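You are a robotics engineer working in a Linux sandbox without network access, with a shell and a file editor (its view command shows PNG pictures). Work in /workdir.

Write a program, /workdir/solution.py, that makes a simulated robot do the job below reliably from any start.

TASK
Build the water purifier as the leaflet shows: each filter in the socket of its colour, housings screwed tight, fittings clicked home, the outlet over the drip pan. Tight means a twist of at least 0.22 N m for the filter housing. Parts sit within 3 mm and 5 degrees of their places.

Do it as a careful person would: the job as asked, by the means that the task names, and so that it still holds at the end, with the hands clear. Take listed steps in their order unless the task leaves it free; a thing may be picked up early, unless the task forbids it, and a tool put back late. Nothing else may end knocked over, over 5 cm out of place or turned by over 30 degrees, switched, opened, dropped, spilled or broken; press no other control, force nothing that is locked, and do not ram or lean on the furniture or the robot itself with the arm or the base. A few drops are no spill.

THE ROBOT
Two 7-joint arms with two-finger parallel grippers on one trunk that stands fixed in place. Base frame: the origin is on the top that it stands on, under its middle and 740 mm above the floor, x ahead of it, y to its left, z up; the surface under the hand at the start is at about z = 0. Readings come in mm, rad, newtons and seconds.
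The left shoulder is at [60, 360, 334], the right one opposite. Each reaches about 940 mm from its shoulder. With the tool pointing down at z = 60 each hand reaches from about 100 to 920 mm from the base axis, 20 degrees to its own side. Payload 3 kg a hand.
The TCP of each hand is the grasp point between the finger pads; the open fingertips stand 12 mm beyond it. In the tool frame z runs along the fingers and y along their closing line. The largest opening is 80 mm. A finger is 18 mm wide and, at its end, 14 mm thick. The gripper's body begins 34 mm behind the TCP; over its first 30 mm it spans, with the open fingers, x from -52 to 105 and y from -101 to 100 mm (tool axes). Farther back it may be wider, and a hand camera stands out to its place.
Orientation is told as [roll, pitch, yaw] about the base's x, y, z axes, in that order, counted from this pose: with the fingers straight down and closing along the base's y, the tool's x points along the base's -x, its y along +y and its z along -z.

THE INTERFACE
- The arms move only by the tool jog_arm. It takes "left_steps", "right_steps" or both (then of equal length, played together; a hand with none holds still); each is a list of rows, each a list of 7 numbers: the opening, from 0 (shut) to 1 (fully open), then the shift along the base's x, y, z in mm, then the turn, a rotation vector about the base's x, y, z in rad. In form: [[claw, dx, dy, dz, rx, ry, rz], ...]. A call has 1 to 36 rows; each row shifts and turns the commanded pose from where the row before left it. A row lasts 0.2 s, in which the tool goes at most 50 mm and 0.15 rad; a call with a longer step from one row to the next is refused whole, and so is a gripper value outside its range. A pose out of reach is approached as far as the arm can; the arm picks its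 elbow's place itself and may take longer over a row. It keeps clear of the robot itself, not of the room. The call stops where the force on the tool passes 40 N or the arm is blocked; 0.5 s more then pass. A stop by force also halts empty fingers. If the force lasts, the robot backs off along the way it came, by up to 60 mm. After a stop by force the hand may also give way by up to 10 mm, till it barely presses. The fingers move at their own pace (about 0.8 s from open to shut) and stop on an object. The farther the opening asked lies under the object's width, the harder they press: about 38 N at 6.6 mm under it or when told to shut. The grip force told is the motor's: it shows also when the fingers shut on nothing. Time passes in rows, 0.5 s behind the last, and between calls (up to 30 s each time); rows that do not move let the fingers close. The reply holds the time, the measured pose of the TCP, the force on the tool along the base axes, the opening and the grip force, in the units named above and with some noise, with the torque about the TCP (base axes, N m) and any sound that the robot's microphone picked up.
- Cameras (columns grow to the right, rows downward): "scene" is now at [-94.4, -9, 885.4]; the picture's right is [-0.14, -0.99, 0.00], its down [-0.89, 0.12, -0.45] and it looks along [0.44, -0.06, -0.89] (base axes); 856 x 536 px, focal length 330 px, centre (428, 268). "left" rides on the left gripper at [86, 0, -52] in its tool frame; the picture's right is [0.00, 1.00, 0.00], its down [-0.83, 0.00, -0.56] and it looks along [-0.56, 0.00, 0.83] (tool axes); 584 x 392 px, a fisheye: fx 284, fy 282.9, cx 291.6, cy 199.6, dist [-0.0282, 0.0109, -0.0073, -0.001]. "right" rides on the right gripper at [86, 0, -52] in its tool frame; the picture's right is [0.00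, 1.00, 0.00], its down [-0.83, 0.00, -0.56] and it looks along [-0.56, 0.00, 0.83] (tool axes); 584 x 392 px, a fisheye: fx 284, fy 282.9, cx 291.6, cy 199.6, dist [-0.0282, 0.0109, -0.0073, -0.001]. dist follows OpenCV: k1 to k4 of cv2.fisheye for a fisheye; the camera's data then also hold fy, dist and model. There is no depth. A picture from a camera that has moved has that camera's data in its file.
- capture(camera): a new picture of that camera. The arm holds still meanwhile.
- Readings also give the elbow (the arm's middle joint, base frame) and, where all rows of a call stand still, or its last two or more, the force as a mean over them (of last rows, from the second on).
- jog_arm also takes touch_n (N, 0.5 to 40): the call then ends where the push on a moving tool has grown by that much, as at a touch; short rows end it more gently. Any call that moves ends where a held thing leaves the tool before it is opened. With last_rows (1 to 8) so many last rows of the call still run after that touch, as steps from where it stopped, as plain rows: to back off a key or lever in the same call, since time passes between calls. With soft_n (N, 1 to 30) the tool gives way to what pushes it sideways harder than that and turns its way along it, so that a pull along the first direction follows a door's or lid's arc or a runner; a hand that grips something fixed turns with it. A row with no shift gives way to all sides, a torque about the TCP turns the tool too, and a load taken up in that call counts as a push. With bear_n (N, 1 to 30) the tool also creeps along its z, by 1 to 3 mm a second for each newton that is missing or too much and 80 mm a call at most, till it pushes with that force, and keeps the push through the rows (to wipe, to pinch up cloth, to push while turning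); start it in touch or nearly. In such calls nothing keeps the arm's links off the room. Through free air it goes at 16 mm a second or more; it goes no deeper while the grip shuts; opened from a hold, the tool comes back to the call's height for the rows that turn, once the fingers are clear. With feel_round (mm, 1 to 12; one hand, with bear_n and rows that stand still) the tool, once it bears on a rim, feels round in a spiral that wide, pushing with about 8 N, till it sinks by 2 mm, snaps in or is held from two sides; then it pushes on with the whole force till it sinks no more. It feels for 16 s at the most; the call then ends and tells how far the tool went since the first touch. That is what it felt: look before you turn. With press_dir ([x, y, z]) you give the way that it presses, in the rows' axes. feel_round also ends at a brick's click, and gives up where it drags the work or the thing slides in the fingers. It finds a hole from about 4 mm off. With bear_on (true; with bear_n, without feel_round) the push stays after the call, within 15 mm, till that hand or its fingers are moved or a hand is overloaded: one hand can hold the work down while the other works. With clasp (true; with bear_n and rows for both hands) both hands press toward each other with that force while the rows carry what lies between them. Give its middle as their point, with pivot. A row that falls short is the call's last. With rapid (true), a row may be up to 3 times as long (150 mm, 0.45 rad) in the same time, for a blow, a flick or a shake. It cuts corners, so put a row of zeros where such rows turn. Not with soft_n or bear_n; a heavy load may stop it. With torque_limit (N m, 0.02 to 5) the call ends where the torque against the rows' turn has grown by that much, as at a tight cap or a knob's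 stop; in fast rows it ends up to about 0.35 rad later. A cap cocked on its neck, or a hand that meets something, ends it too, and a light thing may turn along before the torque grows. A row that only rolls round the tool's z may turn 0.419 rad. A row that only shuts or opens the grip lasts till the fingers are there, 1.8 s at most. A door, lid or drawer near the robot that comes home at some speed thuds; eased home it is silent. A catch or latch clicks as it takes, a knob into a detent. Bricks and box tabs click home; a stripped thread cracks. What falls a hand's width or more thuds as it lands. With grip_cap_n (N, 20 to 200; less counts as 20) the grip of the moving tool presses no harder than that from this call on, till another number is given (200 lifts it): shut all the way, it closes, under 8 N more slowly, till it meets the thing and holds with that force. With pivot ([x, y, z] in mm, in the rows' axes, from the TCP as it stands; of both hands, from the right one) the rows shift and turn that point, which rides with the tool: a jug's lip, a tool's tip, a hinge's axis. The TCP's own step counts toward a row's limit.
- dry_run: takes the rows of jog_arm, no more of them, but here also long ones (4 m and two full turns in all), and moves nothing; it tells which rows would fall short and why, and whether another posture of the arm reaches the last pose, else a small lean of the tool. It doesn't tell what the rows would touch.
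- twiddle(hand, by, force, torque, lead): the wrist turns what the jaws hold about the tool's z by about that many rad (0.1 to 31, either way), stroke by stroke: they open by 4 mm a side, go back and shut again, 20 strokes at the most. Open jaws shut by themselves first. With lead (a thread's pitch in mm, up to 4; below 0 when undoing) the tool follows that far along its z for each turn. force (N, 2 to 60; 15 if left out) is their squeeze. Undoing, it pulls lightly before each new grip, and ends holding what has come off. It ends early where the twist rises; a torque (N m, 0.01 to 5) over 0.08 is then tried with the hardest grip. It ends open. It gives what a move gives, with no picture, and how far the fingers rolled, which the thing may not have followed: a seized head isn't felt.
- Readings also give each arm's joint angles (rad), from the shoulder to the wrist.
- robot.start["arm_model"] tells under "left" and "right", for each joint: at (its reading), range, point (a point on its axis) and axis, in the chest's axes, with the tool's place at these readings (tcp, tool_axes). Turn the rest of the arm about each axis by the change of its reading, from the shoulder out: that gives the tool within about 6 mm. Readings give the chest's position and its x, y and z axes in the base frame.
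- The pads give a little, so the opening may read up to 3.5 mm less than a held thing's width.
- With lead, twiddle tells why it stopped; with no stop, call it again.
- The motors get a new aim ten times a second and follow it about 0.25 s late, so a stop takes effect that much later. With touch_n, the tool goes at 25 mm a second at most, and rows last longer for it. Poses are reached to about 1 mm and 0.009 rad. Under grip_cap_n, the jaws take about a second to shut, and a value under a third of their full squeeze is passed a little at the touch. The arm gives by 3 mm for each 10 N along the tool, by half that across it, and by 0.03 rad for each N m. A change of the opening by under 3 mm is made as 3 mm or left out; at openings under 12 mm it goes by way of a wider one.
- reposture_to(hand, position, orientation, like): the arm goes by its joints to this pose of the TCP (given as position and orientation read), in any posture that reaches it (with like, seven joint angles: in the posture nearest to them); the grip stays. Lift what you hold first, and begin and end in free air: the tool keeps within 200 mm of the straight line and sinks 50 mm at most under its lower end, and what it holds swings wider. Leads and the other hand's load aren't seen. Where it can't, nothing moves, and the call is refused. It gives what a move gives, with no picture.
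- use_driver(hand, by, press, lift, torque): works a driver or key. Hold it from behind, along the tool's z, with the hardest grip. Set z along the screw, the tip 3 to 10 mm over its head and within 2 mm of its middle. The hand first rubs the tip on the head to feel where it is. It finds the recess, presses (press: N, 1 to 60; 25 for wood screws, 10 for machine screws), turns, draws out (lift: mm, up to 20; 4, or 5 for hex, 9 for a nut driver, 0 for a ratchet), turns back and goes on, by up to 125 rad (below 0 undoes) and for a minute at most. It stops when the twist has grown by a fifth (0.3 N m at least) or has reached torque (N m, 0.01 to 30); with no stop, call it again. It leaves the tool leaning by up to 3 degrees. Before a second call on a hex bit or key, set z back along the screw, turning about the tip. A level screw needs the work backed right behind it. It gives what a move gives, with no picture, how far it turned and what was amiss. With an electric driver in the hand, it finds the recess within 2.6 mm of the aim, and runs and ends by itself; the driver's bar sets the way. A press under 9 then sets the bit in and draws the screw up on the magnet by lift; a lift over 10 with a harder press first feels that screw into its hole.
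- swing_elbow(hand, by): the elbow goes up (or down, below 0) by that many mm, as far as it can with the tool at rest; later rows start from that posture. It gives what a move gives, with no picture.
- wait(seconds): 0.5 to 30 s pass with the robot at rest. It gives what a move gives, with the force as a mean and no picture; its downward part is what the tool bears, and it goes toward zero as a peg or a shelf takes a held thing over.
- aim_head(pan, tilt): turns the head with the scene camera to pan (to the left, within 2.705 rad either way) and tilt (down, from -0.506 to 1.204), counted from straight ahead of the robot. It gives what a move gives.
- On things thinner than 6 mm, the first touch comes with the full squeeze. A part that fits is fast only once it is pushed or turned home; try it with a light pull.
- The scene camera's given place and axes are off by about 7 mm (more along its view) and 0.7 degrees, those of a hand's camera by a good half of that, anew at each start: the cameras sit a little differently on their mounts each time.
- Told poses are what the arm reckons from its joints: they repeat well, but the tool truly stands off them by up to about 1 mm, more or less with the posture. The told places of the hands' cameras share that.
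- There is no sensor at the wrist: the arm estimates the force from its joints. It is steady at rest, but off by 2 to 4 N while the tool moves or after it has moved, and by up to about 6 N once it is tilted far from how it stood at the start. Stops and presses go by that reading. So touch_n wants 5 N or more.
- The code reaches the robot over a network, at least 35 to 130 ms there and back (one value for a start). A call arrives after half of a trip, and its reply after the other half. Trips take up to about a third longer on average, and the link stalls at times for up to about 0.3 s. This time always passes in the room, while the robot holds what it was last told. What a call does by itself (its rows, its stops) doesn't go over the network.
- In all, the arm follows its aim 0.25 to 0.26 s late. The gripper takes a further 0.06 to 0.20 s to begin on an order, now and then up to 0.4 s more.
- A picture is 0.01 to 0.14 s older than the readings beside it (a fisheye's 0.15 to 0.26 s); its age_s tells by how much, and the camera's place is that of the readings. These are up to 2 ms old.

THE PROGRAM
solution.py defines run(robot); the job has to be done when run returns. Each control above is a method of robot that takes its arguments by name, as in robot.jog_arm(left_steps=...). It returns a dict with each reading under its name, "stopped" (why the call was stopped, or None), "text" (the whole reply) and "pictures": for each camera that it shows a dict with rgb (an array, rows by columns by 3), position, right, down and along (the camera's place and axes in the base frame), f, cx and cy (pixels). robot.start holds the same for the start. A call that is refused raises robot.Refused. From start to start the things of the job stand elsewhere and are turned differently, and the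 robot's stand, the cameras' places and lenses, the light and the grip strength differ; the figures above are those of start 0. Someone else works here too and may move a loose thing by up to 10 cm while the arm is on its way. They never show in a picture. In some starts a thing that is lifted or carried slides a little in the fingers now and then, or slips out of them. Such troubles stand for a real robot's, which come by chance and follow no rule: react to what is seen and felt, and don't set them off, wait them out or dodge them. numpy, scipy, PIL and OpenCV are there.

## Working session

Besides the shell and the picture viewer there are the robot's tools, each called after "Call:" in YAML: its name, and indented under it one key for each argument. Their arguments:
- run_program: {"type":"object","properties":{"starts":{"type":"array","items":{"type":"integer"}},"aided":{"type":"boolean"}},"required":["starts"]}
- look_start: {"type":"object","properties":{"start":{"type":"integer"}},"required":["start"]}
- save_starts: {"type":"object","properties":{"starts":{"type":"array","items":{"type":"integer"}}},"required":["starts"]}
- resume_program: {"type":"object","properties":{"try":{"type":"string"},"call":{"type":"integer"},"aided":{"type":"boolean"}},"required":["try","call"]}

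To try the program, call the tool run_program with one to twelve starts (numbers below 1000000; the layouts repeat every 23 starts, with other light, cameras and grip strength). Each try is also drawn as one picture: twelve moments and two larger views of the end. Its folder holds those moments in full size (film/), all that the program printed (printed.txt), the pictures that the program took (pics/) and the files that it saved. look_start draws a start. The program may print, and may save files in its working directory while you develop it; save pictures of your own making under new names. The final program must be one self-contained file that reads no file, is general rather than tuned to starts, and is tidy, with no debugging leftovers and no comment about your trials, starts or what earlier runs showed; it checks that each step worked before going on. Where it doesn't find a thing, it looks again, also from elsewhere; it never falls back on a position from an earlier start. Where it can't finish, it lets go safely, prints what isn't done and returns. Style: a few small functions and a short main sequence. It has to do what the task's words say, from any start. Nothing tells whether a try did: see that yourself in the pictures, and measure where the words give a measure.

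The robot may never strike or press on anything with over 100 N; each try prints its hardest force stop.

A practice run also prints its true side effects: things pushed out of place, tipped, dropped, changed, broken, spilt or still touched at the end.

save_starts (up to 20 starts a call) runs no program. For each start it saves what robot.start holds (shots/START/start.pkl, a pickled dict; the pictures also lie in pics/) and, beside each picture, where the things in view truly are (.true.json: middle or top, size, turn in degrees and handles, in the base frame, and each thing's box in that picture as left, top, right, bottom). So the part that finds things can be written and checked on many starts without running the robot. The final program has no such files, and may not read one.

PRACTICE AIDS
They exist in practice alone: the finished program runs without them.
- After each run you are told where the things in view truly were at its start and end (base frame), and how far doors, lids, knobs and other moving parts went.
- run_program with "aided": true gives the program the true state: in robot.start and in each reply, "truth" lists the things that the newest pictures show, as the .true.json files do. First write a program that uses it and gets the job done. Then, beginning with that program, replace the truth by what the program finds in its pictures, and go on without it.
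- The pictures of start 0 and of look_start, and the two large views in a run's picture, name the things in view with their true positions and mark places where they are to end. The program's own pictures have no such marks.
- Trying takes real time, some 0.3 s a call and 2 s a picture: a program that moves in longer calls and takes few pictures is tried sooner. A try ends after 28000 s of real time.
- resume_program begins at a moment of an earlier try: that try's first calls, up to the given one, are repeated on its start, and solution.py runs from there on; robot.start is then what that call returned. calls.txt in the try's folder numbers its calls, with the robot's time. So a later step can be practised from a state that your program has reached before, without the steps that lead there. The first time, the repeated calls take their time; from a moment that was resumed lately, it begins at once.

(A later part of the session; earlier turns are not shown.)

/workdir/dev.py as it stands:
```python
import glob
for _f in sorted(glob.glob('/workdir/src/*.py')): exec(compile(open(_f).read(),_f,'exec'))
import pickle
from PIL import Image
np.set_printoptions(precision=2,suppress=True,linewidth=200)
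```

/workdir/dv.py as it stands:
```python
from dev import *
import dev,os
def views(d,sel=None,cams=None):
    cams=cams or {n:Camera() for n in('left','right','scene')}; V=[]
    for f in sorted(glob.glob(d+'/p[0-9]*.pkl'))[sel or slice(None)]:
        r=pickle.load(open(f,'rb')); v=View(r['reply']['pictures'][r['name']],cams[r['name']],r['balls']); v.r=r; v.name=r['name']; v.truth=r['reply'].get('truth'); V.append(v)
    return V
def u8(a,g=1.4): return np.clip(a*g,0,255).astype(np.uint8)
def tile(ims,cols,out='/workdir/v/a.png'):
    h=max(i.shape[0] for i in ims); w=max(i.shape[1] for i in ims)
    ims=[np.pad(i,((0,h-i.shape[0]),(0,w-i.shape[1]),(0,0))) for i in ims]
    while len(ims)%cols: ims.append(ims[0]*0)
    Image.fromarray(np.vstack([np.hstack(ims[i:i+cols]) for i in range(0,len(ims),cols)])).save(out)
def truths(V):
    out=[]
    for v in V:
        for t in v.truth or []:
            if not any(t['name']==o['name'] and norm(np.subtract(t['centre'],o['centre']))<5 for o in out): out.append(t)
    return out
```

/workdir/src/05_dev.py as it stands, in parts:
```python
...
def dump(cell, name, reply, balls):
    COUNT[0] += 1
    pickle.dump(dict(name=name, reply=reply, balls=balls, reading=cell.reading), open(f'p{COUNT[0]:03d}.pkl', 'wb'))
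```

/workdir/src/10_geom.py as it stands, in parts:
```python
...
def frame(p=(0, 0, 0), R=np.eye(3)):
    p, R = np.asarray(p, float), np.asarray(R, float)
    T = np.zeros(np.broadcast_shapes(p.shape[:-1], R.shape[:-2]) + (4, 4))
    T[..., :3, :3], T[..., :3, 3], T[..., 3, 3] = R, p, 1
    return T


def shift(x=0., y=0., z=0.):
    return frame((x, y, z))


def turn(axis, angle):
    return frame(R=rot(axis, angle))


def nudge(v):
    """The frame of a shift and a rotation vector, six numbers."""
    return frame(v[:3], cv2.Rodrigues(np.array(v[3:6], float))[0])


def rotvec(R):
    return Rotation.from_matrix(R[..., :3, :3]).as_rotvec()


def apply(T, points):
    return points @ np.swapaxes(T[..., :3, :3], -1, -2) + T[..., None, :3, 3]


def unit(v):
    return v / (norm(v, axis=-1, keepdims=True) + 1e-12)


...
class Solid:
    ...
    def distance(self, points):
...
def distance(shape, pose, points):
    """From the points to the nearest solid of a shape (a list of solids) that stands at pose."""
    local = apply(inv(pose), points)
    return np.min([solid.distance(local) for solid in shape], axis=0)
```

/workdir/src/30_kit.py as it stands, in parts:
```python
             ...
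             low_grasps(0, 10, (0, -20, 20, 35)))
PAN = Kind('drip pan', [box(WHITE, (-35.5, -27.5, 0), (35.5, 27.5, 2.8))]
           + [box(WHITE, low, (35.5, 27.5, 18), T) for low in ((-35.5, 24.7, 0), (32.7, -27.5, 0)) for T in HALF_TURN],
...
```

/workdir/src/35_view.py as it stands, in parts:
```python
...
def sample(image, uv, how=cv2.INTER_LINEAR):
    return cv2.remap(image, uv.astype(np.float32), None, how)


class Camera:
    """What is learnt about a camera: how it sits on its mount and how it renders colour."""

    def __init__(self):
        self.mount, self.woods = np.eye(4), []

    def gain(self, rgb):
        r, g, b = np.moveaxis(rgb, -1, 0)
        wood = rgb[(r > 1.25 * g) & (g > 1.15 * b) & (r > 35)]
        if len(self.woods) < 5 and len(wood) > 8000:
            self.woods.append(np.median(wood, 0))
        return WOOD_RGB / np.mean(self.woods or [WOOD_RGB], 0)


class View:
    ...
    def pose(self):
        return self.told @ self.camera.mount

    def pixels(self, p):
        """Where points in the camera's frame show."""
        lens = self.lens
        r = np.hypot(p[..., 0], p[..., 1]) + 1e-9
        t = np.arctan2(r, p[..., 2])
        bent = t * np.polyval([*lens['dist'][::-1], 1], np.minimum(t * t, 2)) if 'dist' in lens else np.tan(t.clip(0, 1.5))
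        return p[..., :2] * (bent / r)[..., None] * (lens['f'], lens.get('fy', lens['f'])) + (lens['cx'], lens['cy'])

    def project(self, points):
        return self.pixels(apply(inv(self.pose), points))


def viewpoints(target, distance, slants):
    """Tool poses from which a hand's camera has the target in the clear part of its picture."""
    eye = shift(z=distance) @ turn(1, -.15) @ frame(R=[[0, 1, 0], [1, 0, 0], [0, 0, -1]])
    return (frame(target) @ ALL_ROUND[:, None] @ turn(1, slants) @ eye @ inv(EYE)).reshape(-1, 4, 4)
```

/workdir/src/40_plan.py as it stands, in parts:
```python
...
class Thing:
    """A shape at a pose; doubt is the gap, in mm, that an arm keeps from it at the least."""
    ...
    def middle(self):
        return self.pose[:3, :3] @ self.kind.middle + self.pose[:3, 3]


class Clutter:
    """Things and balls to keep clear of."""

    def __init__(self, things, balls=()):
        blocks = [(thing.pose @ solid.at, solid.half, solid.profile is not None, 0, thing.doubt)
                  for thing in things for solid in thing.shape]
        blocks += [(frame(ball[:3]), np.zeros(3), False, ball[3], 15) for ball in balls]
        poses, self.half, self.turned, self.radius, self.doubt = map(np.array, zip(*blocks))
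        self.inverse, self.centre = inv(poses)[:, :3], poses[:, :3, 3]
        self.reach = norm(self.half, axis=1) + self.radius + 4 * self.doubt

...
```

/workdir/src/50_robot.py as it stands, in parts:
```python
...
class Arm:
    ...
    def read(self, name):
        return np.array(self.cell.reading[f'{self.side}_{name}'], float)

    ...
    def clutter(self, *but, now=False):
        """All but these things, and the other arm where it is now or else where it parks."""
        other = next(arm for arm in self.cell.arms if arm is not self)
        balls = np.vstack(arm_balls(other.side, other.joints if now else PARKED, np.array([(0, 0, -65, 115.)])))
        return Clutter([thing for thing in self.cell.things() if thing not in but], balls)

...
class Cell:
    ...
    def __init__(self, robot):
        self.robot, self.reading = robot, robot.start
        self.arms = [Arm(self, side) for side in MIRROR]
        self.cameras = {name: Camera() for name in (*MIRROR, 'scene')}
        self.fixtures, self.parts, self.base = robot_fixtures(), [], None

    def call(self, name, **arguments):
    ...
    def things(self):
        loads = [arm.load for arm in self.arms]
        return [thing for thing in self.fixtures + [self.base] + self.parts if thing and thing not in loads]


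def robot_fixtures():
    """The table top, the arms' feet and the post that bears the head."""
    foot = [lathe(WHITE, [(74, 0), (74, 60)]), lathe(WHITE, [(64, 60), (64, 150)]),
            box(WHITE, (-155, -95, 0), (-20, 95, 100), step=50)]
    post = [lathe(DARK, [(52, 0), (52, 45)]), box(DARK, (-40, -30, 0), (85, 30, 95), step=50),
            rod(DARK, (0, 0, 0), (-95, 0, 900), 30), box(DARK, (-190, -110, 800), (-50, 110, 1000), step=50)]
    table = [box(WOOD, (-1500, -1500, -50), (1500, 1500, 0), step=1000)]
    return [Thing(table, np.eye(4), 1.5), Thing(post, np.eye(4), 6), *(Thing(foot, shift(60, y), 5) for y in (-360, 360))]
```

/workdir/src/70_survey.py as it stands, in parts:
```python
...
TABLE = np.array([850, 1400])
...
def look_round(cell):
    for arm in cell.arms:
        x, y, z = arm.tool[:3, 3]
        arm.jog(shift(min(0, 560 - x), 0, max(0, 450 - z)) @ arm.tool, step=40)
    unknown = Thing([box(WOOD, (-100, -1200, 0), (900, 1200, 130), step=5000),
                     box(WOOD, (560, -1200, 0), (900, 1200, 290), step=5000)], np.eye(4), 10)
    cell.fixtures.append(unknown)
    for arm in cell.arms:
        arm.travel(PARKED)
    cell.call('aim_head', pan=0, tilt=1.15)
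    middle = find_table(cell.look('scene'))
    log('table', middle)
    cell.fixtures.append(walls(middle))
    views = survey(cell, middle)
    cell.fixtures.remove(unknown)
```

View /workdir/v/a.png

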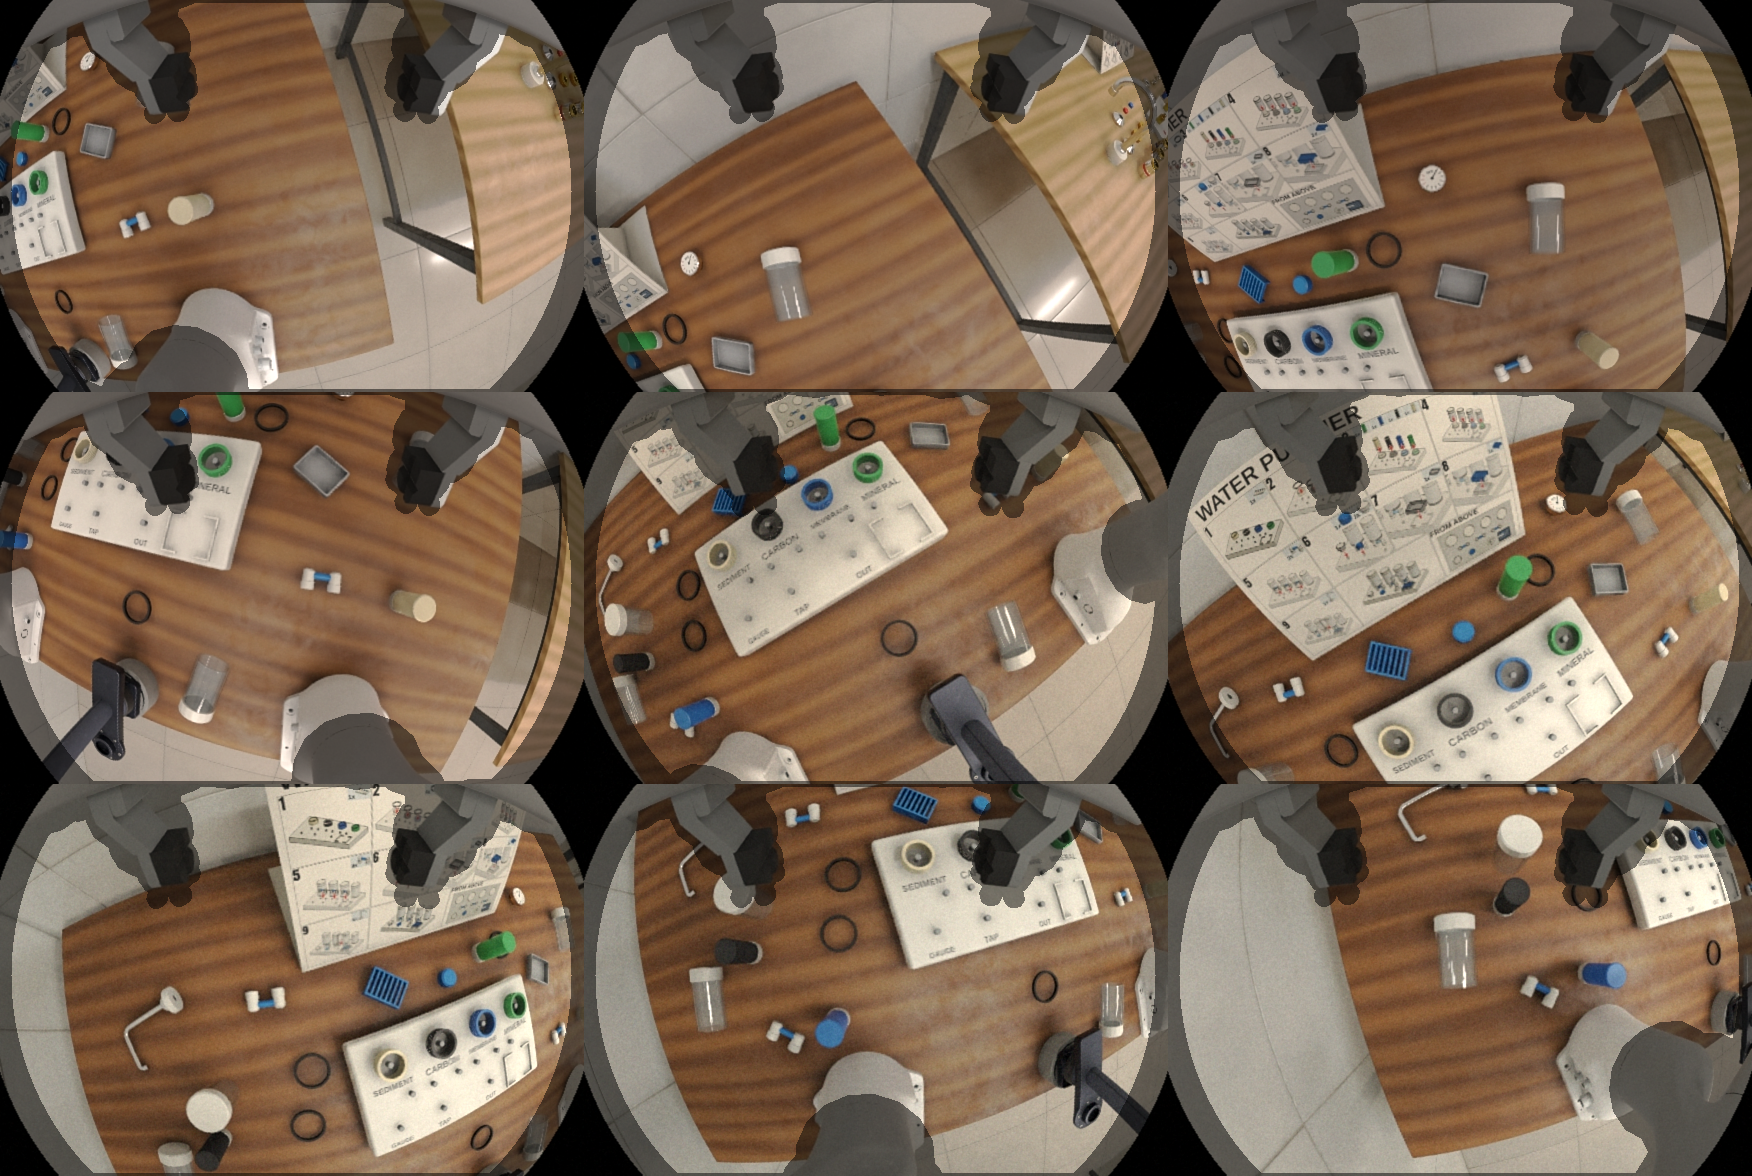

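```bash
cd /workdir; cat > t5.py <<'EOF'
from dv import *
S={}
rng=np.random.default_rng(0)
def feats(c): l=np.log(c+6); return np.stack([l[...,1],l[...,0]-l[...,1],l[...,2]-l[...,1]],-1)
for s in (0,1,17,4,10,21):
    V=views(f'runs/012_start{s}')[1:]; T=truths(V)
    for v in V:
        f=feats(cv2.GaussianBlur(v.rgb,(0,0),.7))
        def add(n,P):
            P=np.array(P,float)
            if norm(P.mean(0)[:2]-v.pose[:2,3])>330: return
            uv=v.project(P)[None]; ok=sample(v.open,uv,0)[0]>0; S.setdefault(n,[]).append(sample(f,uv)[0][ok])
        for t in T:
            c=np.array(t['centre']); n=t['name']; a=np.radians(t['yaw']); u=rng.uniform(-1,1,(30,3))
            if n.endswith(' filter'): add(n,c+u*(7,7,30)+(0,0,10))
            elif n=='gasket': add(n,c+26.2*np.c_[np.cos(u[:,0]*3.14),np.sin(u[:,0]*3.14),0*u[:,0]])
            elif n=='drip pan': add(n,c+u*(15,15,0))
            elif 'gauge' in n: add('gauge',c+u*(10,10,0)+(0,0,13))
            elif 'base' in n: add('base',c+(rng.uniform(-1,1,(30,3))*(150,40,0)-(0,40,-9))@rot(2,a).T)
            elif 'housing' in n: add('housing',c+u*(12,12,10))
        C=np.array([t['centre'] for t in T]); 
        for k in range(12):
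            P=rng.uniform((150,C[:,1].min(),0),(520,C[:,1].max(),0))
            if norm((C-P)[:,:2],axis=1).min()>70 and norm(P[:2]-C[0,:2])>240: add('wood',P+rng.uniform(-1,1,(30,3))*(20,20,0))
im=[np.full((560,700,3),255,np.uint8) for _ in range(2)]
cols=[(255,0,0),(0,160,0),(0,0,255),(255,150,0),(160,0,160),(0,180,180),(0,0,0),(130,130,130),(200,200,0),(255,120,180)]
for k,((n,a),c) in enumerate(zip(S.items(),cols)):
    a=np.vstack(a); print(f'{n:16}',len(a),*[np.percentile(a[:,i],[5,25,50,75,95]) for i in range(3)])
    for p in a[rng.permutation(len(a))[:900]]:
        cv2.circle(im[0],(int(450+p[1]*400),int(250-p[2]*350)),1,c,-1); cv2.circle(im[1],(int(200+(p[1]-p[2])*450),int(550-(p[0]-2.8)*200)),1,c,-1)
    cv2.putText(im[0],n,(5,15+15*k),0,.5,c)
tile(im,2)
EOF
python t5.py
```

```text
gasket           2279 [3.25 3.52 3.72 3.97 4.27] [0.15 0.21 0.25 0.3  0.36] [-0.37 -0.28 -0.23 -0.18 -0.14]
drip pan         690 [4.47 4.57 4.62 4.68 4.78] [0.   0.02 0.02 0.03 0.04] [-0.08 -0.05 -0.04 -0.02 -0.01]
housing          2207 [4.49 4.55 4.6  4.66 5.03] [0.01 0.03 0.04 0.06 0.08] [-0.11 -0.09 -0.08 -0.07 -0.05]
gauge            450 [4.68 4.87 4.94 5.03 5.19] [0.03 0.05 0.05 0.06 0.07] [-0.12 -0.09 -0.08 -0.06 -0.05]
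wood             1947 [3.92 4.13 4.24 4.33 4.48] [0.21 0.31 0.34 0.37 0.4 ] [-0.47 -0.41 -0.36 -0.31 -0.18]
base             735 [4.78 4.9  5.   5.09 5.22] [0.01 0.03 0.04 0.05 0.06] [-0.11 -0.09 -0.08 -0.07 -0.04]
sediment filter  548 [4.46 4.62 4.74 4.91 4.98] [0.06 0.07 0.08 0.1  0.13] [-0.32 -0.26 -0.19 -0.18 -0.13]
mineral filter   597 [4.18 4.42 4.63 4.72 4.76] [-0.81 -0.72 -0.64 -0.6  -0.47] [-0.76 -0.7  -0.57 -0.51 -0.44]
membrane filter  609 [3.86 4.07 4.37 4.49 4.63] [-0.67 -0.61 -0.57 -0.51 -0.35] [0.28 0.34 0.4  0.47 0.52]
carbon filter    725 [3.09 3.33 3.68 3.86 3.95] [0.   0.02 0.03 0.05 0.08] [-0.1  -0.07 -0.06 -0.05 -0.03]
```

View /workdir/v/a.png

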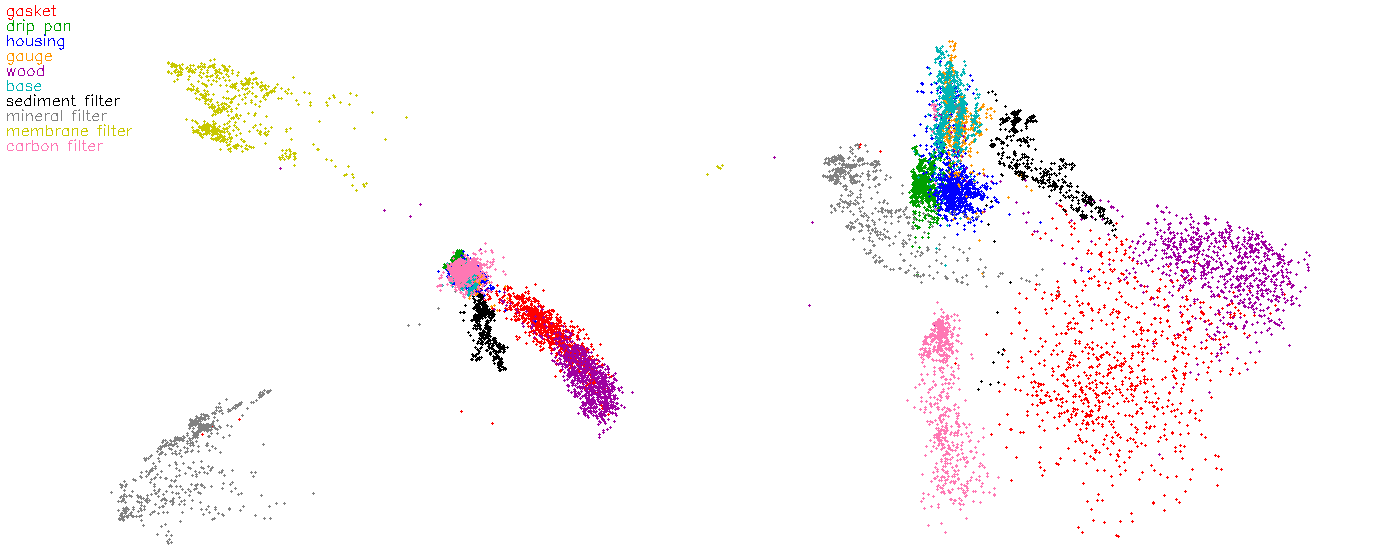

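```bash
cd /workdir; python - <<'EOF'
s=open('/workdir/src/35_view.py').read()
s=s.replace('''class Camera:''','''def ramp(value, low, high):
    return np.clip((value - low) / (high - low), 0, 1)


def likeness(rgb):
    """How much pixels look like each of the kit's colours, from 0 to 1."""
    r, light, b = np.moveaxis(np.log(np.maximum(rgb, 0) + 6), -1, 0)
    red, blue = r - light - .04, b - light + .07
    plain = ramp(np.hypot(red, blue), .24, .08)
    pale = plain * ramp(light, 3.95, 4.3)
    beige = ramp(-blue - red, .02, .07) * ramp(np.abs(red - .03), .16, .08) * ramp(light, 4, 4.4)
    return np.stack([ramp(red, .06, .17) * ramp(light, 3.3, 3.7), pale * (.6 + .4 * ramp(light, 4.6, 4.85)),
                     np.maximum(plain * ramp(light, 4.3, 4), ramp(light, 4, 3.5) * ramp(red, -.2, -.1)),
                     ramp(blue - red, .1, .5), ramp(-red - blue, .2, .6) * ramp(red, 0, -.15), beige,
                     pale * (1 - .4 * ramp(light, 4.65, 4.9)), ramp(np.hypot(red, blue), .3, .12)], -1)


class Camera:''').replace('''    def gain(self''','''    def move(self, T):
        self.mount = self.mount @ T

    def gain(self''').replace('''    def pixels(self''','''    def move(self, T):
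        self.told = self.told @ T

    def pixels(self''').replace('''

def viewpoints''','''
    def cover(self, things, rim=5):
        """The pixels that the things take up, and a rim round them."""
        mask = np.zeros_like(self.open)
        for thing in things:
            for solid in thing.shape:
                outline = self.project(apply(thing.pose, solid.edges[:, :3])).astype(np.int32)
                cv2.fillConvexPoly(mask, cv2.convexHull(outline), 1)
        return cv2.dilate(mask, np.ones((rim, rim), np.uint8))


def viewpoints''')
open('/workdir/src/35_view.py','w').write(s)
s=open('/workdir/src/50_robot.py').read()
s=s.replace('''            rod(DARK, (0, 0, 0), (-95, 0, 900), 30), box(DARK, (-190, -110, 800), (-50, 110, 1000), step=50)]
''','''            *(rod(DARK, (-.1 * z, 0, z), (-.1 * z - 15, 0, z + 150), 30) for z in range(0, 900, 150))]
''').replace('''    table = [box(WOOD, (-1500, -1500, -50), (1500, 1500, 0), step=1000)]
    return [Thing(table, np.eye(4), 1.5), Thing(post''','''    return [Thing(post''').replace("The table top, the arms' feet","The arms' feet")
s=s.replace('''        self.fixtures, self.parts, self.base = robot_fixtures(), [], None
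''','''        self.bounds = [Thing([box(WOOD, (-1500, -1500, -50), (1500, 1500, 0), step=5000)], np.eye(4), 1.5),
                       Thing([box(DARK, (-190, -110, 800), (-50, 110, 1000), step=5000)], np.eye(4), 10)]
        self.fixtures, self.parts, self.base = robot_fixtures(), [], None
''').replace("if thing and thing not in loads]","if thing and thing.pose is not None and thing not in loads]").replace("for thing in self.cell.things() if thing not in but]","for thing in self.cell.bounds + self.cell.things() if thing not in but]")
open('/workdir/src/50_robot.py','w').write(s)
s=open('/workdir/src/70_survey.py').read()
s=s.replace("cell.fixtures","cell.bounds")
open('/workdir/src/70_survey.py','w').write(s)
EOF
cat > src/60_fit.py <<'EOF'


# ---------------------------------------------------------------- fitting shapes to pictures

FLAT = (20, 20, 1, .004, .004, .3)


class Sight:
    """The edges of a thing that a picture should show, with nothing before them."""

    def __init__(self, view, thing, others=()):
        self.view, self.thing = view, thing
        edges = np.vstack([np.c_[solid.edges, np.full(len(solid.edges), solid.colour)] for solid in thing.shape])
        T = inv(view.pose) @ thing.pose
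        ray = unit(inv(T)[:3, 3] - edges[:, :3])
        first, second = ((edges[:, k:k + 3] * ray).sum(1) > 0 for k in (6, 9))
        keep = np.flatnonzero((first != second) | (first & second & (edges[:, 12] > 0)))
        whole = len(keep)
        keep = keep[sample(view.open, view.pixels(apply(T, edges[None, keep, :3])), cv2.INTER_NEAREST)[0] > 0]
        self.framed = len(keep) / whole
        keep = keep[::len(keep) // 900 + 1]
        path = edges[keep, None, :3] + ray[keep, None] * np.geomspace(.8, 110, 28)[:, None]
        clear = distance(thing.shape, np.eye(4), path).min(1, initial=1) > -.25
        if len(others) and len(keep):
            path = apply(thing.pose, edges[keep, None, :3] + ray[keep, None] * np.geomspace(3, 330, 30)[:, None])
            before = norm(path - view.pose[:3, 3], axis=-1)
            room = Clutter(others, reach=0).room(np.concatenate([path, 0 * path[..., :1]], -1))
            clear &= ((room > 0) | (before > np.minimum.accumulate(before, 1))).all(1)
        self.edges, self.outline = edges[keep[clear]], (first != second)[keep[clear]]
        self.support = self.seen = 0.

    def measure(self, width):
        """For each edge sample: how far off, in pixels, the picture has it, how surely, and how a shift moves it."""
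        T, pixels = inv(self.view.pose) @ self.thing.pose, self.view.pixels
        p = apply(T, self.edges[:, :3])
        uv = pixels(p)
        slope = np.stack([pixels(p + .1 * axis) - uv for axis in np.eye(3)], -1) * 10
        along, outward = (np.einsum('nij,nj->ni', slope, v @ T[:3, :3].T)
                          for v in (self.edges[:, 3:6], self.edges[:, 6:9] + self.edges[:, 9:12]))
        across = unit(along)[:, ::-1] * (1, -1)
        across *= np.where((across * outward).sum(1) < 0, -1, 1)[:, None]
        steps = np.arange(-2 * np.ceil(2.5 * width) - 7, 2 * np.ceil(2.5 * width) + 8) / 2
        lines = uv[:, None] + steps[:, None] * across[:, None]
        rgb = sum(sample(self.view.rgb, lines + k * unit(along)[:, None], cv2.INTER_CUBIC) for k in (-1, 0, 1)) / 3
        own = np.take_along_axis(likeness(rgb), self.edges[:, 13, None, None].astype(int), -1)[..., 0]
        inner, outer, steps = own[:, :-8], own[:, 8:], steps[4:-4]
        contrast = norm(rgb[:, 5:-3] - rgb[:, 3:-5], axis=-1)
        gate = np.where(self.outline[:, None], .05 + .3 * inner + ramp(inner - outer, 0, .5), .05 + .3 * np.maximum(inner, outer))
        peaks = np.zeros_like(contrast)
        peaks[:, 1:-1] = (contrast[:, 1:-1] >= contrast[:, :-2]) & (contrast[:, 1:-1] > contrast[:, 2:])
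        strength = peaks * gate * contrast / (contrast + 12)
        i, k = np.arange(len(p)), (strength * np.exp(-.5 * (steps / width) ** 2)).argmax(1).clip(1, len(steps) - 2)
        a, b, c = (contrast[i, k + j] for j in (-1, 0, 1))
        offsets = steps[k] + np.clip(.25 * (c - a) / np.maximum(2 * b - a - c, 1e-3), -.25, .25)
        length = np.minimum(1, norm(along, axis=1))
        middle = len(steps) // 2
        self.seen = length[self.outline].sum()
        self.support = (length * ramp((inner - outer)[:, middle], 0, .5))[self.outline].sum() / (self.seen + 1e-9)
        self.agreement = (length * (np.abs(offsets) < 1) * ramp(b, 2, 8)).sum() / length.sum()
        return offsets, strength[i, k] * length, p, np.einsum('ni,nij->nj', across, slope)


def fit(sights, unknowns, widths):
    """Moves the unknowns till the edges lie on those in the pictures, searching ever more narrowly.

    An unknown is a thing, a camera or a view, with its six spreads and the frame they count in (for a thing)."""
    sights = [sight for sight in sights if len(sight.edges) > 8]
    prior = np.concatenate([spreads for _, spreads, _ in unknowns]) ** -2.
    total = np.zeros(len(prior))
    for width in widths if sights else ():
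        rows = []
        for sight in sights:
            offsets, weights, p, pull = sight.measure(width)
            J = np.zeros((len(p), len(unknowns), 6))
            for k, (unknown, _, F) in enumerate(unknowns):
                if unknown is sight.thing:
                    T = inv(F) @ sight.view.pose
                    J[:, k] = np.c_[pull @ T[:3, :3].T, np.cross(apply(T, p), pull @ T[:3, :3].T)]
                elif unknown in (sight.view, sight.view.camera):
                    J[:, k] = -np.c_[pull, np.cross(p, pull)]
            rows.append(np.c_[offsets, weights, J.reshape(len(p), -1)])
        rows, step = np.vstack(rows), np.zeros(len(prior))
        offsets, J = rows[:, 0], rows[:, 2:]
        for scale in (2, 1.2, .8, .6, .5, .5):
            weighted = J.T * rows[:, 1] / (1 + ((offsets - J @ step) / (scale * width)) ** 2) ** 2 / width ** 2
            step = np.linalg.solve(weighted @ J + np.diag(prior), weighted @ offsets - prior * total)
        total += step
        for (unknown, _, F), move in zip(unknowns, step.reshape(-1, 6)):
            if F is None:
                unknown.move(nudge(move))
            else:
                unknown.pose = F @ nudge(move) @ inv(F) @ unknown.pose


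def settle(thing, views, others, spreads=FLAT, widths=(5, 4, 3, 2, 1.5, 1, 1)):
    """Fits a thing's pose to the pictures; tells what share of its outline they bear out."""
    others = [other for other in others if other is not thing]
    for stage in (widths[:-3], widths[-3:]):
        sights = [Sight(view, thing, others) for view in views]
        fit(sights, [(thing, spreads, frame(thing.middle))], stage)
    return sum(sight.support * sight.seen for sight in sights) / (sum(sight.seen for sight in sights) + 5)


# ---------------------------------------------------------------- finding things

class Chart:
    """What colours the pictures agree on, in layers over a part of the table."""

    def __init__(self, views, known, low, high, heights=(4, 11, 20, 31, 47, 68, 90), cell=4.):
        self.heights, self.cell = np.array(heights, float), cell
        grid = np.meshgrid(self.heights, *(np.arange(a - 90, b + 90, cell) for a, b in zip(low, high)), indexing='ij')
        self.points = np.stack(grid[1:] + grid[:1], -1).astype(np.float32)
        points = self.points.reshape(-1, self.points.shape[2], 3)
        votes, total = np.zeros(points.shape[:2] + (8,), np.float32), np.zeros(points.shape[:2], np.float32)
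        free = np.zeros_like(total)
        for view in views:
            p = apply(inv(view.pose).astype(np.float32), points)
            uv, colours = view.pixels(p), likeness(cv2.GaussianBlur(view.rgb, (0, 0), .6))
            usable = sample(view.open & ~view.cover(known), uv, cv2.INTER_NEAREST)
            seen = np.dstack([sample(np.ascontiguousarray(half), uv) for half in (colours[..., :4], colours[..., 4:])])
            weight = usable * (400 / norm(p, axis=-1).clip(300)) ** 4
            votes += seen * weight[..., None]
            total += weight
            free = np.maximum(free, usable * seen[..., WOOD])
        votes /= total[..., None] + .02
        votes[..., WOOD] = np.maximum((votes[..., WOOD] + free) / 2, total < .02)
        self.votes = votes.reshape(self.points.shape[:3] + (8,))
        inner = ((self.points[0, ..., :2] > low) & (self.points[0, ..., :2] < high)).all(-1)
        self.cells = np.flatnonzero(inner & (cv2.erode(self.votes[0, ..., WOOD], np.ones((round(60 / cell),) * 2)) < .6))

    def probes(self, shape, pose, reach):
        """Points within a shape and round it, with the colours that they should have and their weights."""
        span = np.arange(-reach, reach, self.cell / 2)
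        points = np.stack(np.meshgrid(span, span, np.r_[1.5, self.heights], indexing='ij'), -1)
        gaps = np.array([solid.distance(apply(inv(pose), points)) for solid in shape])
        gap, colour = gaps.min(0), np.array([solid.colour for solid in shape])[gaps.argmin(0)]
        around = (gap.min(2, keepdims=True) > self.cell) & (gap < 2.5 * self.cell) & (points[..., 2] > 2)
        groups = [(gap < .5) & (colour == c) & (points[..., 2] > 2) for c in np.unique(colour)]
        groups = [(points[g], colour[g]) for g in groups if g.any()] + [(points[around], colour[around] * WOOD)]
        picks = [np.random.default_rng(0).permutation(len(c))[:70] for _, c in groups]
        shares = np.array([len(c) for _, c in groups[:-1]]) ** .3
        weights = np.concatenate([np.full(len(k), w / len(k)) for k, w in zip(picks, [*shares / shares.sum(), 1])])
        return *(np.concatenate([group[i][k] for group, k in zip(groups, picks)]) for i in (0, 1)), weights

    def matches(self, shape, pose, reach, yaws, count):
        """The poses on the table that fit a shape best, with their scores; pose has it resting about the origin."""
        points, colours, weights = self.probes(shape, pose, reach)
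        _, rows, columns, _ = self.votes.shape
        layers = np.abs(points[:, 2:] - self.heights).argmin(1) * rows * columns
        scores = []
        for yaw in yaws:
            steps = np.round(points @ rot(2, yaw)[:2].T / self.cell).astype(int) @ (columns, 1)
            scores.append(self.votes.take(self.cells[:, None] * 8 + (layers + steps) * 8 + colours, mode='clip') @ weights - 1)
        scores, places, found = np.array(scores), self.points[0].reshape(-1, 3)[self.cells] * (1, 1, 0), []
        while len(found) < count and scores.size and scores.max() > .2:
            i, k = np.unravel_index(scores.argmax(), scores.shape)
            found.append((scores[i, k], frame(places[k], rot(2, yaws[i])) @ pose))
            scores[np.ix_(np.cos(yaws - yaws[i]) > .5, norm(places - places[k], axis=1) < 25)] = 0
        return found


def candidates(chart, kind, count):
    found = []
    for rest in kind.rests:
        pose = shift(*-apply(rest, kind.middle[None])[0, :2]) @ rest
        turns = len(kind.alike) if rest[2, 2] > .9 else 1
        reach = norm(apply(pose, kind.balls[:, :3])[:, :2], axis=1).max()
        yaws = np.arange(0, 2 * np.pi / turns, 7 / reach if turns < 3 else 7)
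        found += chart.matches(kind.shape, pose, reach + 12, yaws, count)
    return sorted(found, key=lambda match: -match[0])[:count]
EOF
python - <<'EOF'
s=open('/workdir/src/40_plan.py').read()
s=s.replace("def __init__(self, things, balls=()):","def __init__(self, things, balls=(), reach=4):").replace("self.radius + 4 * self.doubt","self.radius + reach * self.doubt")
s=s.replace("        return self.pose[:3, :3] @ self.kind.middle + self.pose[:3, 3]","        return self.pose[:3, 3] + (self.pose[:3, :3] @ self.kind.middle if self.kind else 0)")
open('/workdir/src/40_plan.py','w').write(s)
EOF
cat >> dv.py <<'EOF'
def overlay(view,things,size=(400,300),others=(),pad=14,whole=False):
    S=[Sight(view,t,[o for o in others if o is not t]) for t in things]
    uv=np.vstack([view.project(apply(s.thing.pose,s.edges[:,:3])) for s in S])
    if not len(uv): return np.zeros((size[1],size[0],3),np.uint8)
    lo=np.maximum(uv.min(0)-pad,0).astype(int); hi=(uv.max(0)+pad).astype(int)
    if whole: lo=np.zeros(2,int); hi=np.array(view.open.shape[::-1])
    im=u8(view.rgb[lo[1]:hi[1],lo[0]:hi[0]]); s=min(size[0]/im.shape[1],size[1]/im.shape[0])
    im=cv2.resize(im,None,fx=s,fy=s,interpolation=cv2.INTER_CUBIC)
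    for p in (uv-lo+.5)*s-.5: cv2.circle(im,(int(p[0]*16),int(p[1]*16)),9,(255,0,255),-1,cv2.LINE_AA,4)
    return im[::-1,::-1].copy()
def mid(d): return np.array([float(x) for x in [l for l in open(d+'/printed.txt') if l.startswith('table')][0].split('[')[1].split(']')[0].split()])
def p6(T): return np.r_[T[:3,3],np.degrees(rotvec(T))]
EOF
cat > t6.py <<'EOF'
from dv import *
import time
ims=[]
for s in (0,1,17,4,10,21):
    d=f'runs/012_start{s}'; V=views(d)[1:]; m=mid(d); T=truths(V); t0=time.time()
    F=robot_fixtures()
    ch=Chart(V,F,m[:2]-TABLE/2,m[:2]+TABLE/2,(20,38,56),8.); t1=time.time()
    M=ch.matches(BASE,np.eye(4),215,np.arange(0,2*np.pi,.05),3); t2=time.time()
    base=Thing(BASE,M[0][1],2)
    print(s,[(round(a,2),p6(b)[[0,1,5]]) for a,b in M],T[0]['centre'],T[0]['yaw'])
    near=sorted(V,key=lambda v:norm(v.pose[:3,3]-base.middle))[:6]; cams=list({v.camera for v in near})
    for ws in((6,5,4,3),(2,2,1.5),(1,1,1)):
        S=[Sight(v,base,F) for v in near]
        fit(S,[(base,(20,20,.5,.001,.001,.1),frame(base.middle))]+[(c,(4,4,5,.008,.008,.008),None) for c in cams],ws)
    print('   ',p6(base.pose),[p6(c.mount) for c in cams],[round(x.agreement,2) for x in S],round(t1-t0,1),round(t2-t1,1),round(time.time()-t2,1))
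    ims.append(overlay(near[0],[base],(560,400)))
tile(ims,3)
EOF
python t6.py
```

```text
0 [(np.float64(0.67), array([ 331.  , -144.  ,  -90.71])), (np.float64(0.38), array([ 331.  , -152.  ,   88.81])), (np.float64(0.34), array([ 339.  , -120.  ,  -90.71]))] [335.0, -150.0, 31.0] -90.0
    [ 334.92 -149.78    0.66   -0.01   -0.    -90.08] [array([0.36, 5.21, 0.35, 0.1 , 0.3 , 0.15]), array([-2.53,  1.72, -5.17, -0.12, -0.11,  0.54])] [np.float64(0.88), np.float64(0.88), np.float64(0.67), np.float64(0.88), np.float64(0.91), np.float64(0.9)] 0.4 2.2 1.4
1 [(np.float64(0.67), array([297.5 , 137.  , 177.62])), (np.float64(0.4), array([289.5, 137. ,  -1.9])), (np.float64(0.4), array([321.5 , 129.  , 177.62]))] [298.0, 139.0, 31.0] 178.0
    [296.88 139.22  -0.51   0.06   0.01 177.62] [array([ 4.31,  2.28,  1.86, -0.25,  0.18,  0.22]), array([-1.52, -0.95,  2.7 ,  0.18,  0.32,  0.57])] [np.float64(0.88), np.float64(0.92), np.float64(0.86), np.float64(0.91), np.float64(0.82), np.float64(0.8)] 0.4 2.0 1.3
17 [(np.float64(0.72), array([234.  ,   7.  , -82.12])), (np.float64(0.4), array([234. ,  -1. ,  97.4])), (np.float64(0.39), array([242.  ,  31.  , -84.98]))] [235.0, 7.0, 31.0] -82.0
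    [234.09   6.43   0.01  -0.01   0.01 -82.45] [array([ 4.24, -2.07, -3.7 , -0.08, -0.15,  0.23]), array([ 0.42,  3.13,  0.11,  0.11, -0.31,  0.1 ])] [np.float64(0.93), np.float64(0.92), np.float64(0.92), np.float64(0.94), np.float64(0.93), np.float64(0.92)] 0.4 1.5 1.4
4 [(np.float64(0.73), array([327.  , 251.5 , -90.71])), (np.float64(0.38), array([327.  , 243.5 ,  91.67])), (np.float64(0.36), array([327.  , 283.5 , -87.85]))] [330.0, 246.0, 31.0] -89.0
    [330.54 247.39  -0.35  -0.01  -0.02 -88.78] [array([ 3.47,  4.02,  4.09, -0.13, -0.48, -0.29]), array([ 3.83, -0.48,  4.8 , -0.37, -0.69, -0.61])] [np.float64(0.85), np.float64(0.92), np.float64(0.83), np.float64(0.89), np.float64(0.9), np.float64(0.79)] 0.4 1.6 1.3
10 [(np.float64(0.76), array([346.08,  59.08, -90.71])), (np.float64(0.4), array([346.08,  91.08, -90.71])), (np.float64(0.4), array([346.08,  51.08,  88.81]))] [341.0, 58.0, 31.0] -89.0
    [343.01  57.48   0.05  -0.01   0.   -88.83] [array([ 2.28,  1.92,  2.79, -0.42, -0.11,  0.22]), array([ 0.71, -3.47,  0.83,  0.03, -0.38,  0.07])] [np.float64(0.92), np.float64(0.89), np.float64(0.89), np.float64(0.9), np.float64(0.88), np.float64(0.89)] 0.4 1.8 1.6
21 [(np.float64(0.72), array([330.62, 248.62, -90.71])), (np.float64(0.41), array([338.62, 272.62, -90.71])), (np.float64(0.4), array([338.62, 224.62, -90.71]))] [335.0, 250.0, 31.0] -90.0
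    [334.48 251.43  -0.22  -0.     0.02 -89.96] [array([ 2.55,  0.82,  2.85, -0.07, -0.05,  0.03]), array([  4.86,   1.33, -12.64,  -0.28,  -0.2 ,   0.42])] [np.float64(0.9), np.float64(0.92), np.float64(0.96), np.float64(0.92), np.float64(0.86), np.float64(0.87)] 0.4 2.3 1.4
```

```bash
cd /workdir; cat > t7.py <<'EOF'
from dv import *
import time
def prep(s,run='012'):
    d=f'runs/{run}_start{s}'; V=views(d)[1:]; m=mid(d); F=robot_fixtures()
    ch=Chart(V,F,m[:2]-TABLE/2,m[:2]+TABLE/2,(20,38,56),8.)
    base=Thing(BASE,ch.matches(BASE,np.eye(4),215,np.arange(0,2*np.pi,.05),1)[0][1],2)
    near=sorted(V,key=lambda v:norm(v.pose[:3,3]-base.middle))[:6]; cams=list({v.camera for v in near})
    for ws in((6,5,4,3),(2,2,1.5),(1,1,1)):
        fit([Sight(v,base,F) for v in near],[(base,(20,20,.5,.001,.001,.1),frame(base.middle))]+[(c,(4,4,5,.008,.008,.008),None) for c in cams],ws)
    return V,m,F,base
if __name__=='__main__':
  ims=[]
  for s in (0,1,17,4,10,21):
    V,m,F,base=prep(s); pickle.dump((V,m,base.pose),open(f'tmp/prep{s}.pkl','wb'))
    S=[box(WHITE,(-210,0,0),(210,1,297),turn(0,-.52),step=8)]
    ch=Chart(V,F+[base],m[:2]+(50,-300),m[:2]+(380,300),(15,40,80,130,180,230),8.)
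    M=ch.matches(S,np.eye(4),280,np.arange(-.5,.5,.03)-QUARTER,2); print(s,m,[(round(a,2),p6(b)[[0,1,5]]) for a,b in M])
    L=Thing(S,M[0][1],10); near=sorted(V,key=lambda v:norm(v.pose[:3,3]-L.middle))[:5]
    sup=settle(L,near,F+[base],(20,20,5,.1,.1,.1),(10,8,6,5,4,3,2,2,1.5,1)); print('   ',L.pose[:3,3],np.degrees(Rotation.from_matrix(L.pose[:3,:3]).as_euler('xyz')),sup)
    if s in(0,17): ims+=[overlay(v,[L],(500,350),whole=True) for v in near[:3]]
  tile(ims,3)
EOF
python t7.py
```

```text
0 [ 366. -138.    0.] []Traceback (most recent call last):
  File "/workdir/t7.py", line 18, in <module>
    L=Thing(S,M[0][1],10); near=sorted(V,key=lambda v:norm(v.pose[:3,3]-L.middle))[:5]
              ~^^^
IndexError: list index out of range
```

View /workdir/v/a.png

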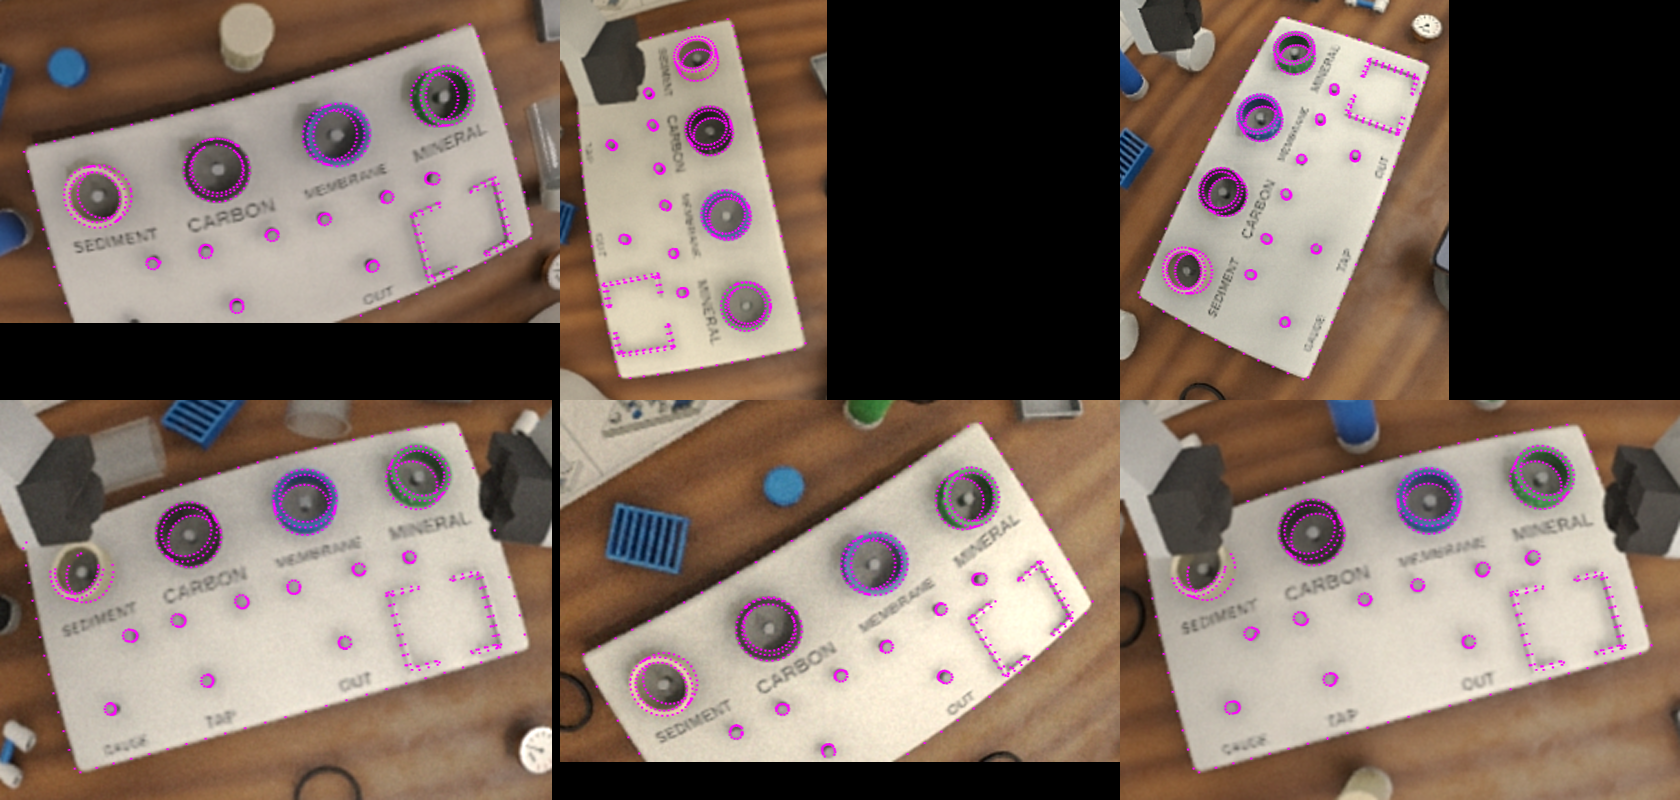

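```bash
cd /workdir; cat > t8.py <<'EOF'
from t7 import *
ims=[]
for s in (4,21):
    V,m,F,base=prep(s)
    near=sorted(V,key=lambda v:norm(v.pose[:3,3]-base.middle))[:4]
    for v in near:
        t=v.told.copy()
        for ws in((4,3,2),(1.5,1,1)):
            S=[Sight(v,base,F)]; fit(S,[(v,(10,10,10,.03,.03,.03),None)],ws)
        print(s,v.name,p6(inv(t)@v.told),round(S[0].agreement,2),v.lens['f'],v.lens['fy'],v.lens['cx'],v.lens['cy'],v.lens['age_s'],v.r['reading']['time'])
    ims+=[overlay(v,[base],(700,420)) for v in near[:2]]
tile(ims,2)
EOF
python t8.py; sed -n 8,24p runs/012_start21/calls.txt | cut -c1-200
```

```text
4 left [-7.34  2.26  0.67  0.32  1.13 -0.07] 0.87 284.0 282.9 291.6 199.6 0.244 20.8
4 left [-1.81  3.3   1.99  0.58  0.24 -0.04] 0.92 284.0 282.9 291.6 199.6 0.246 22.4
4 left [-6.33 -1.32 -1.03 -0.28  0.98  0.27] 0.86 284.0 282.9 291.6 199.6 0.247 25.3
4 right [ 2.48 -1.4  -1.74 -0.05 -0.31  0.06] 0.89 284.0 282.9 291.6 199.6 0.233 16.0
21 left [-2.24 -2.04  0.18 -0.28  0.32 -0.05] 0.9 284.0 282.9 291.6 199.6 0.169 23.6
21 left [-2.21  0.3   0.08  0.03  0.28  0.11] 0.91 284.0 282.9 291.6 199.6 0.154 26.1
21 left [-2.43  1.45 -3.75 -0.11  0.44  0.24] 0.93 284.0 282.9 291.6 199.6 0.152 28.6
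21 right [-0.56  0.75  1.09  0.16  0.1   0.04] 0.96 284.0 282.9 291.6 199.6 0.215 15.7
8 11.7 s capture
9 13.3 s reposture_to
10 13.3 s capture
11 15.7 s reposture_to
12 15.8 s capture
13 17.4 s reposture_to
14 17.5 s capture
15 19.8 s reposture_to
16 21.3 s reposture_to
17 23.6 s reposture_to
18 23.7 s capture
19 26.1 s reposture_to
20 26.2 s capture
21 28.6 s reposture_to
22 28.7 s capture
23 30.9 s reposture_to
24 31.0 s capture
```

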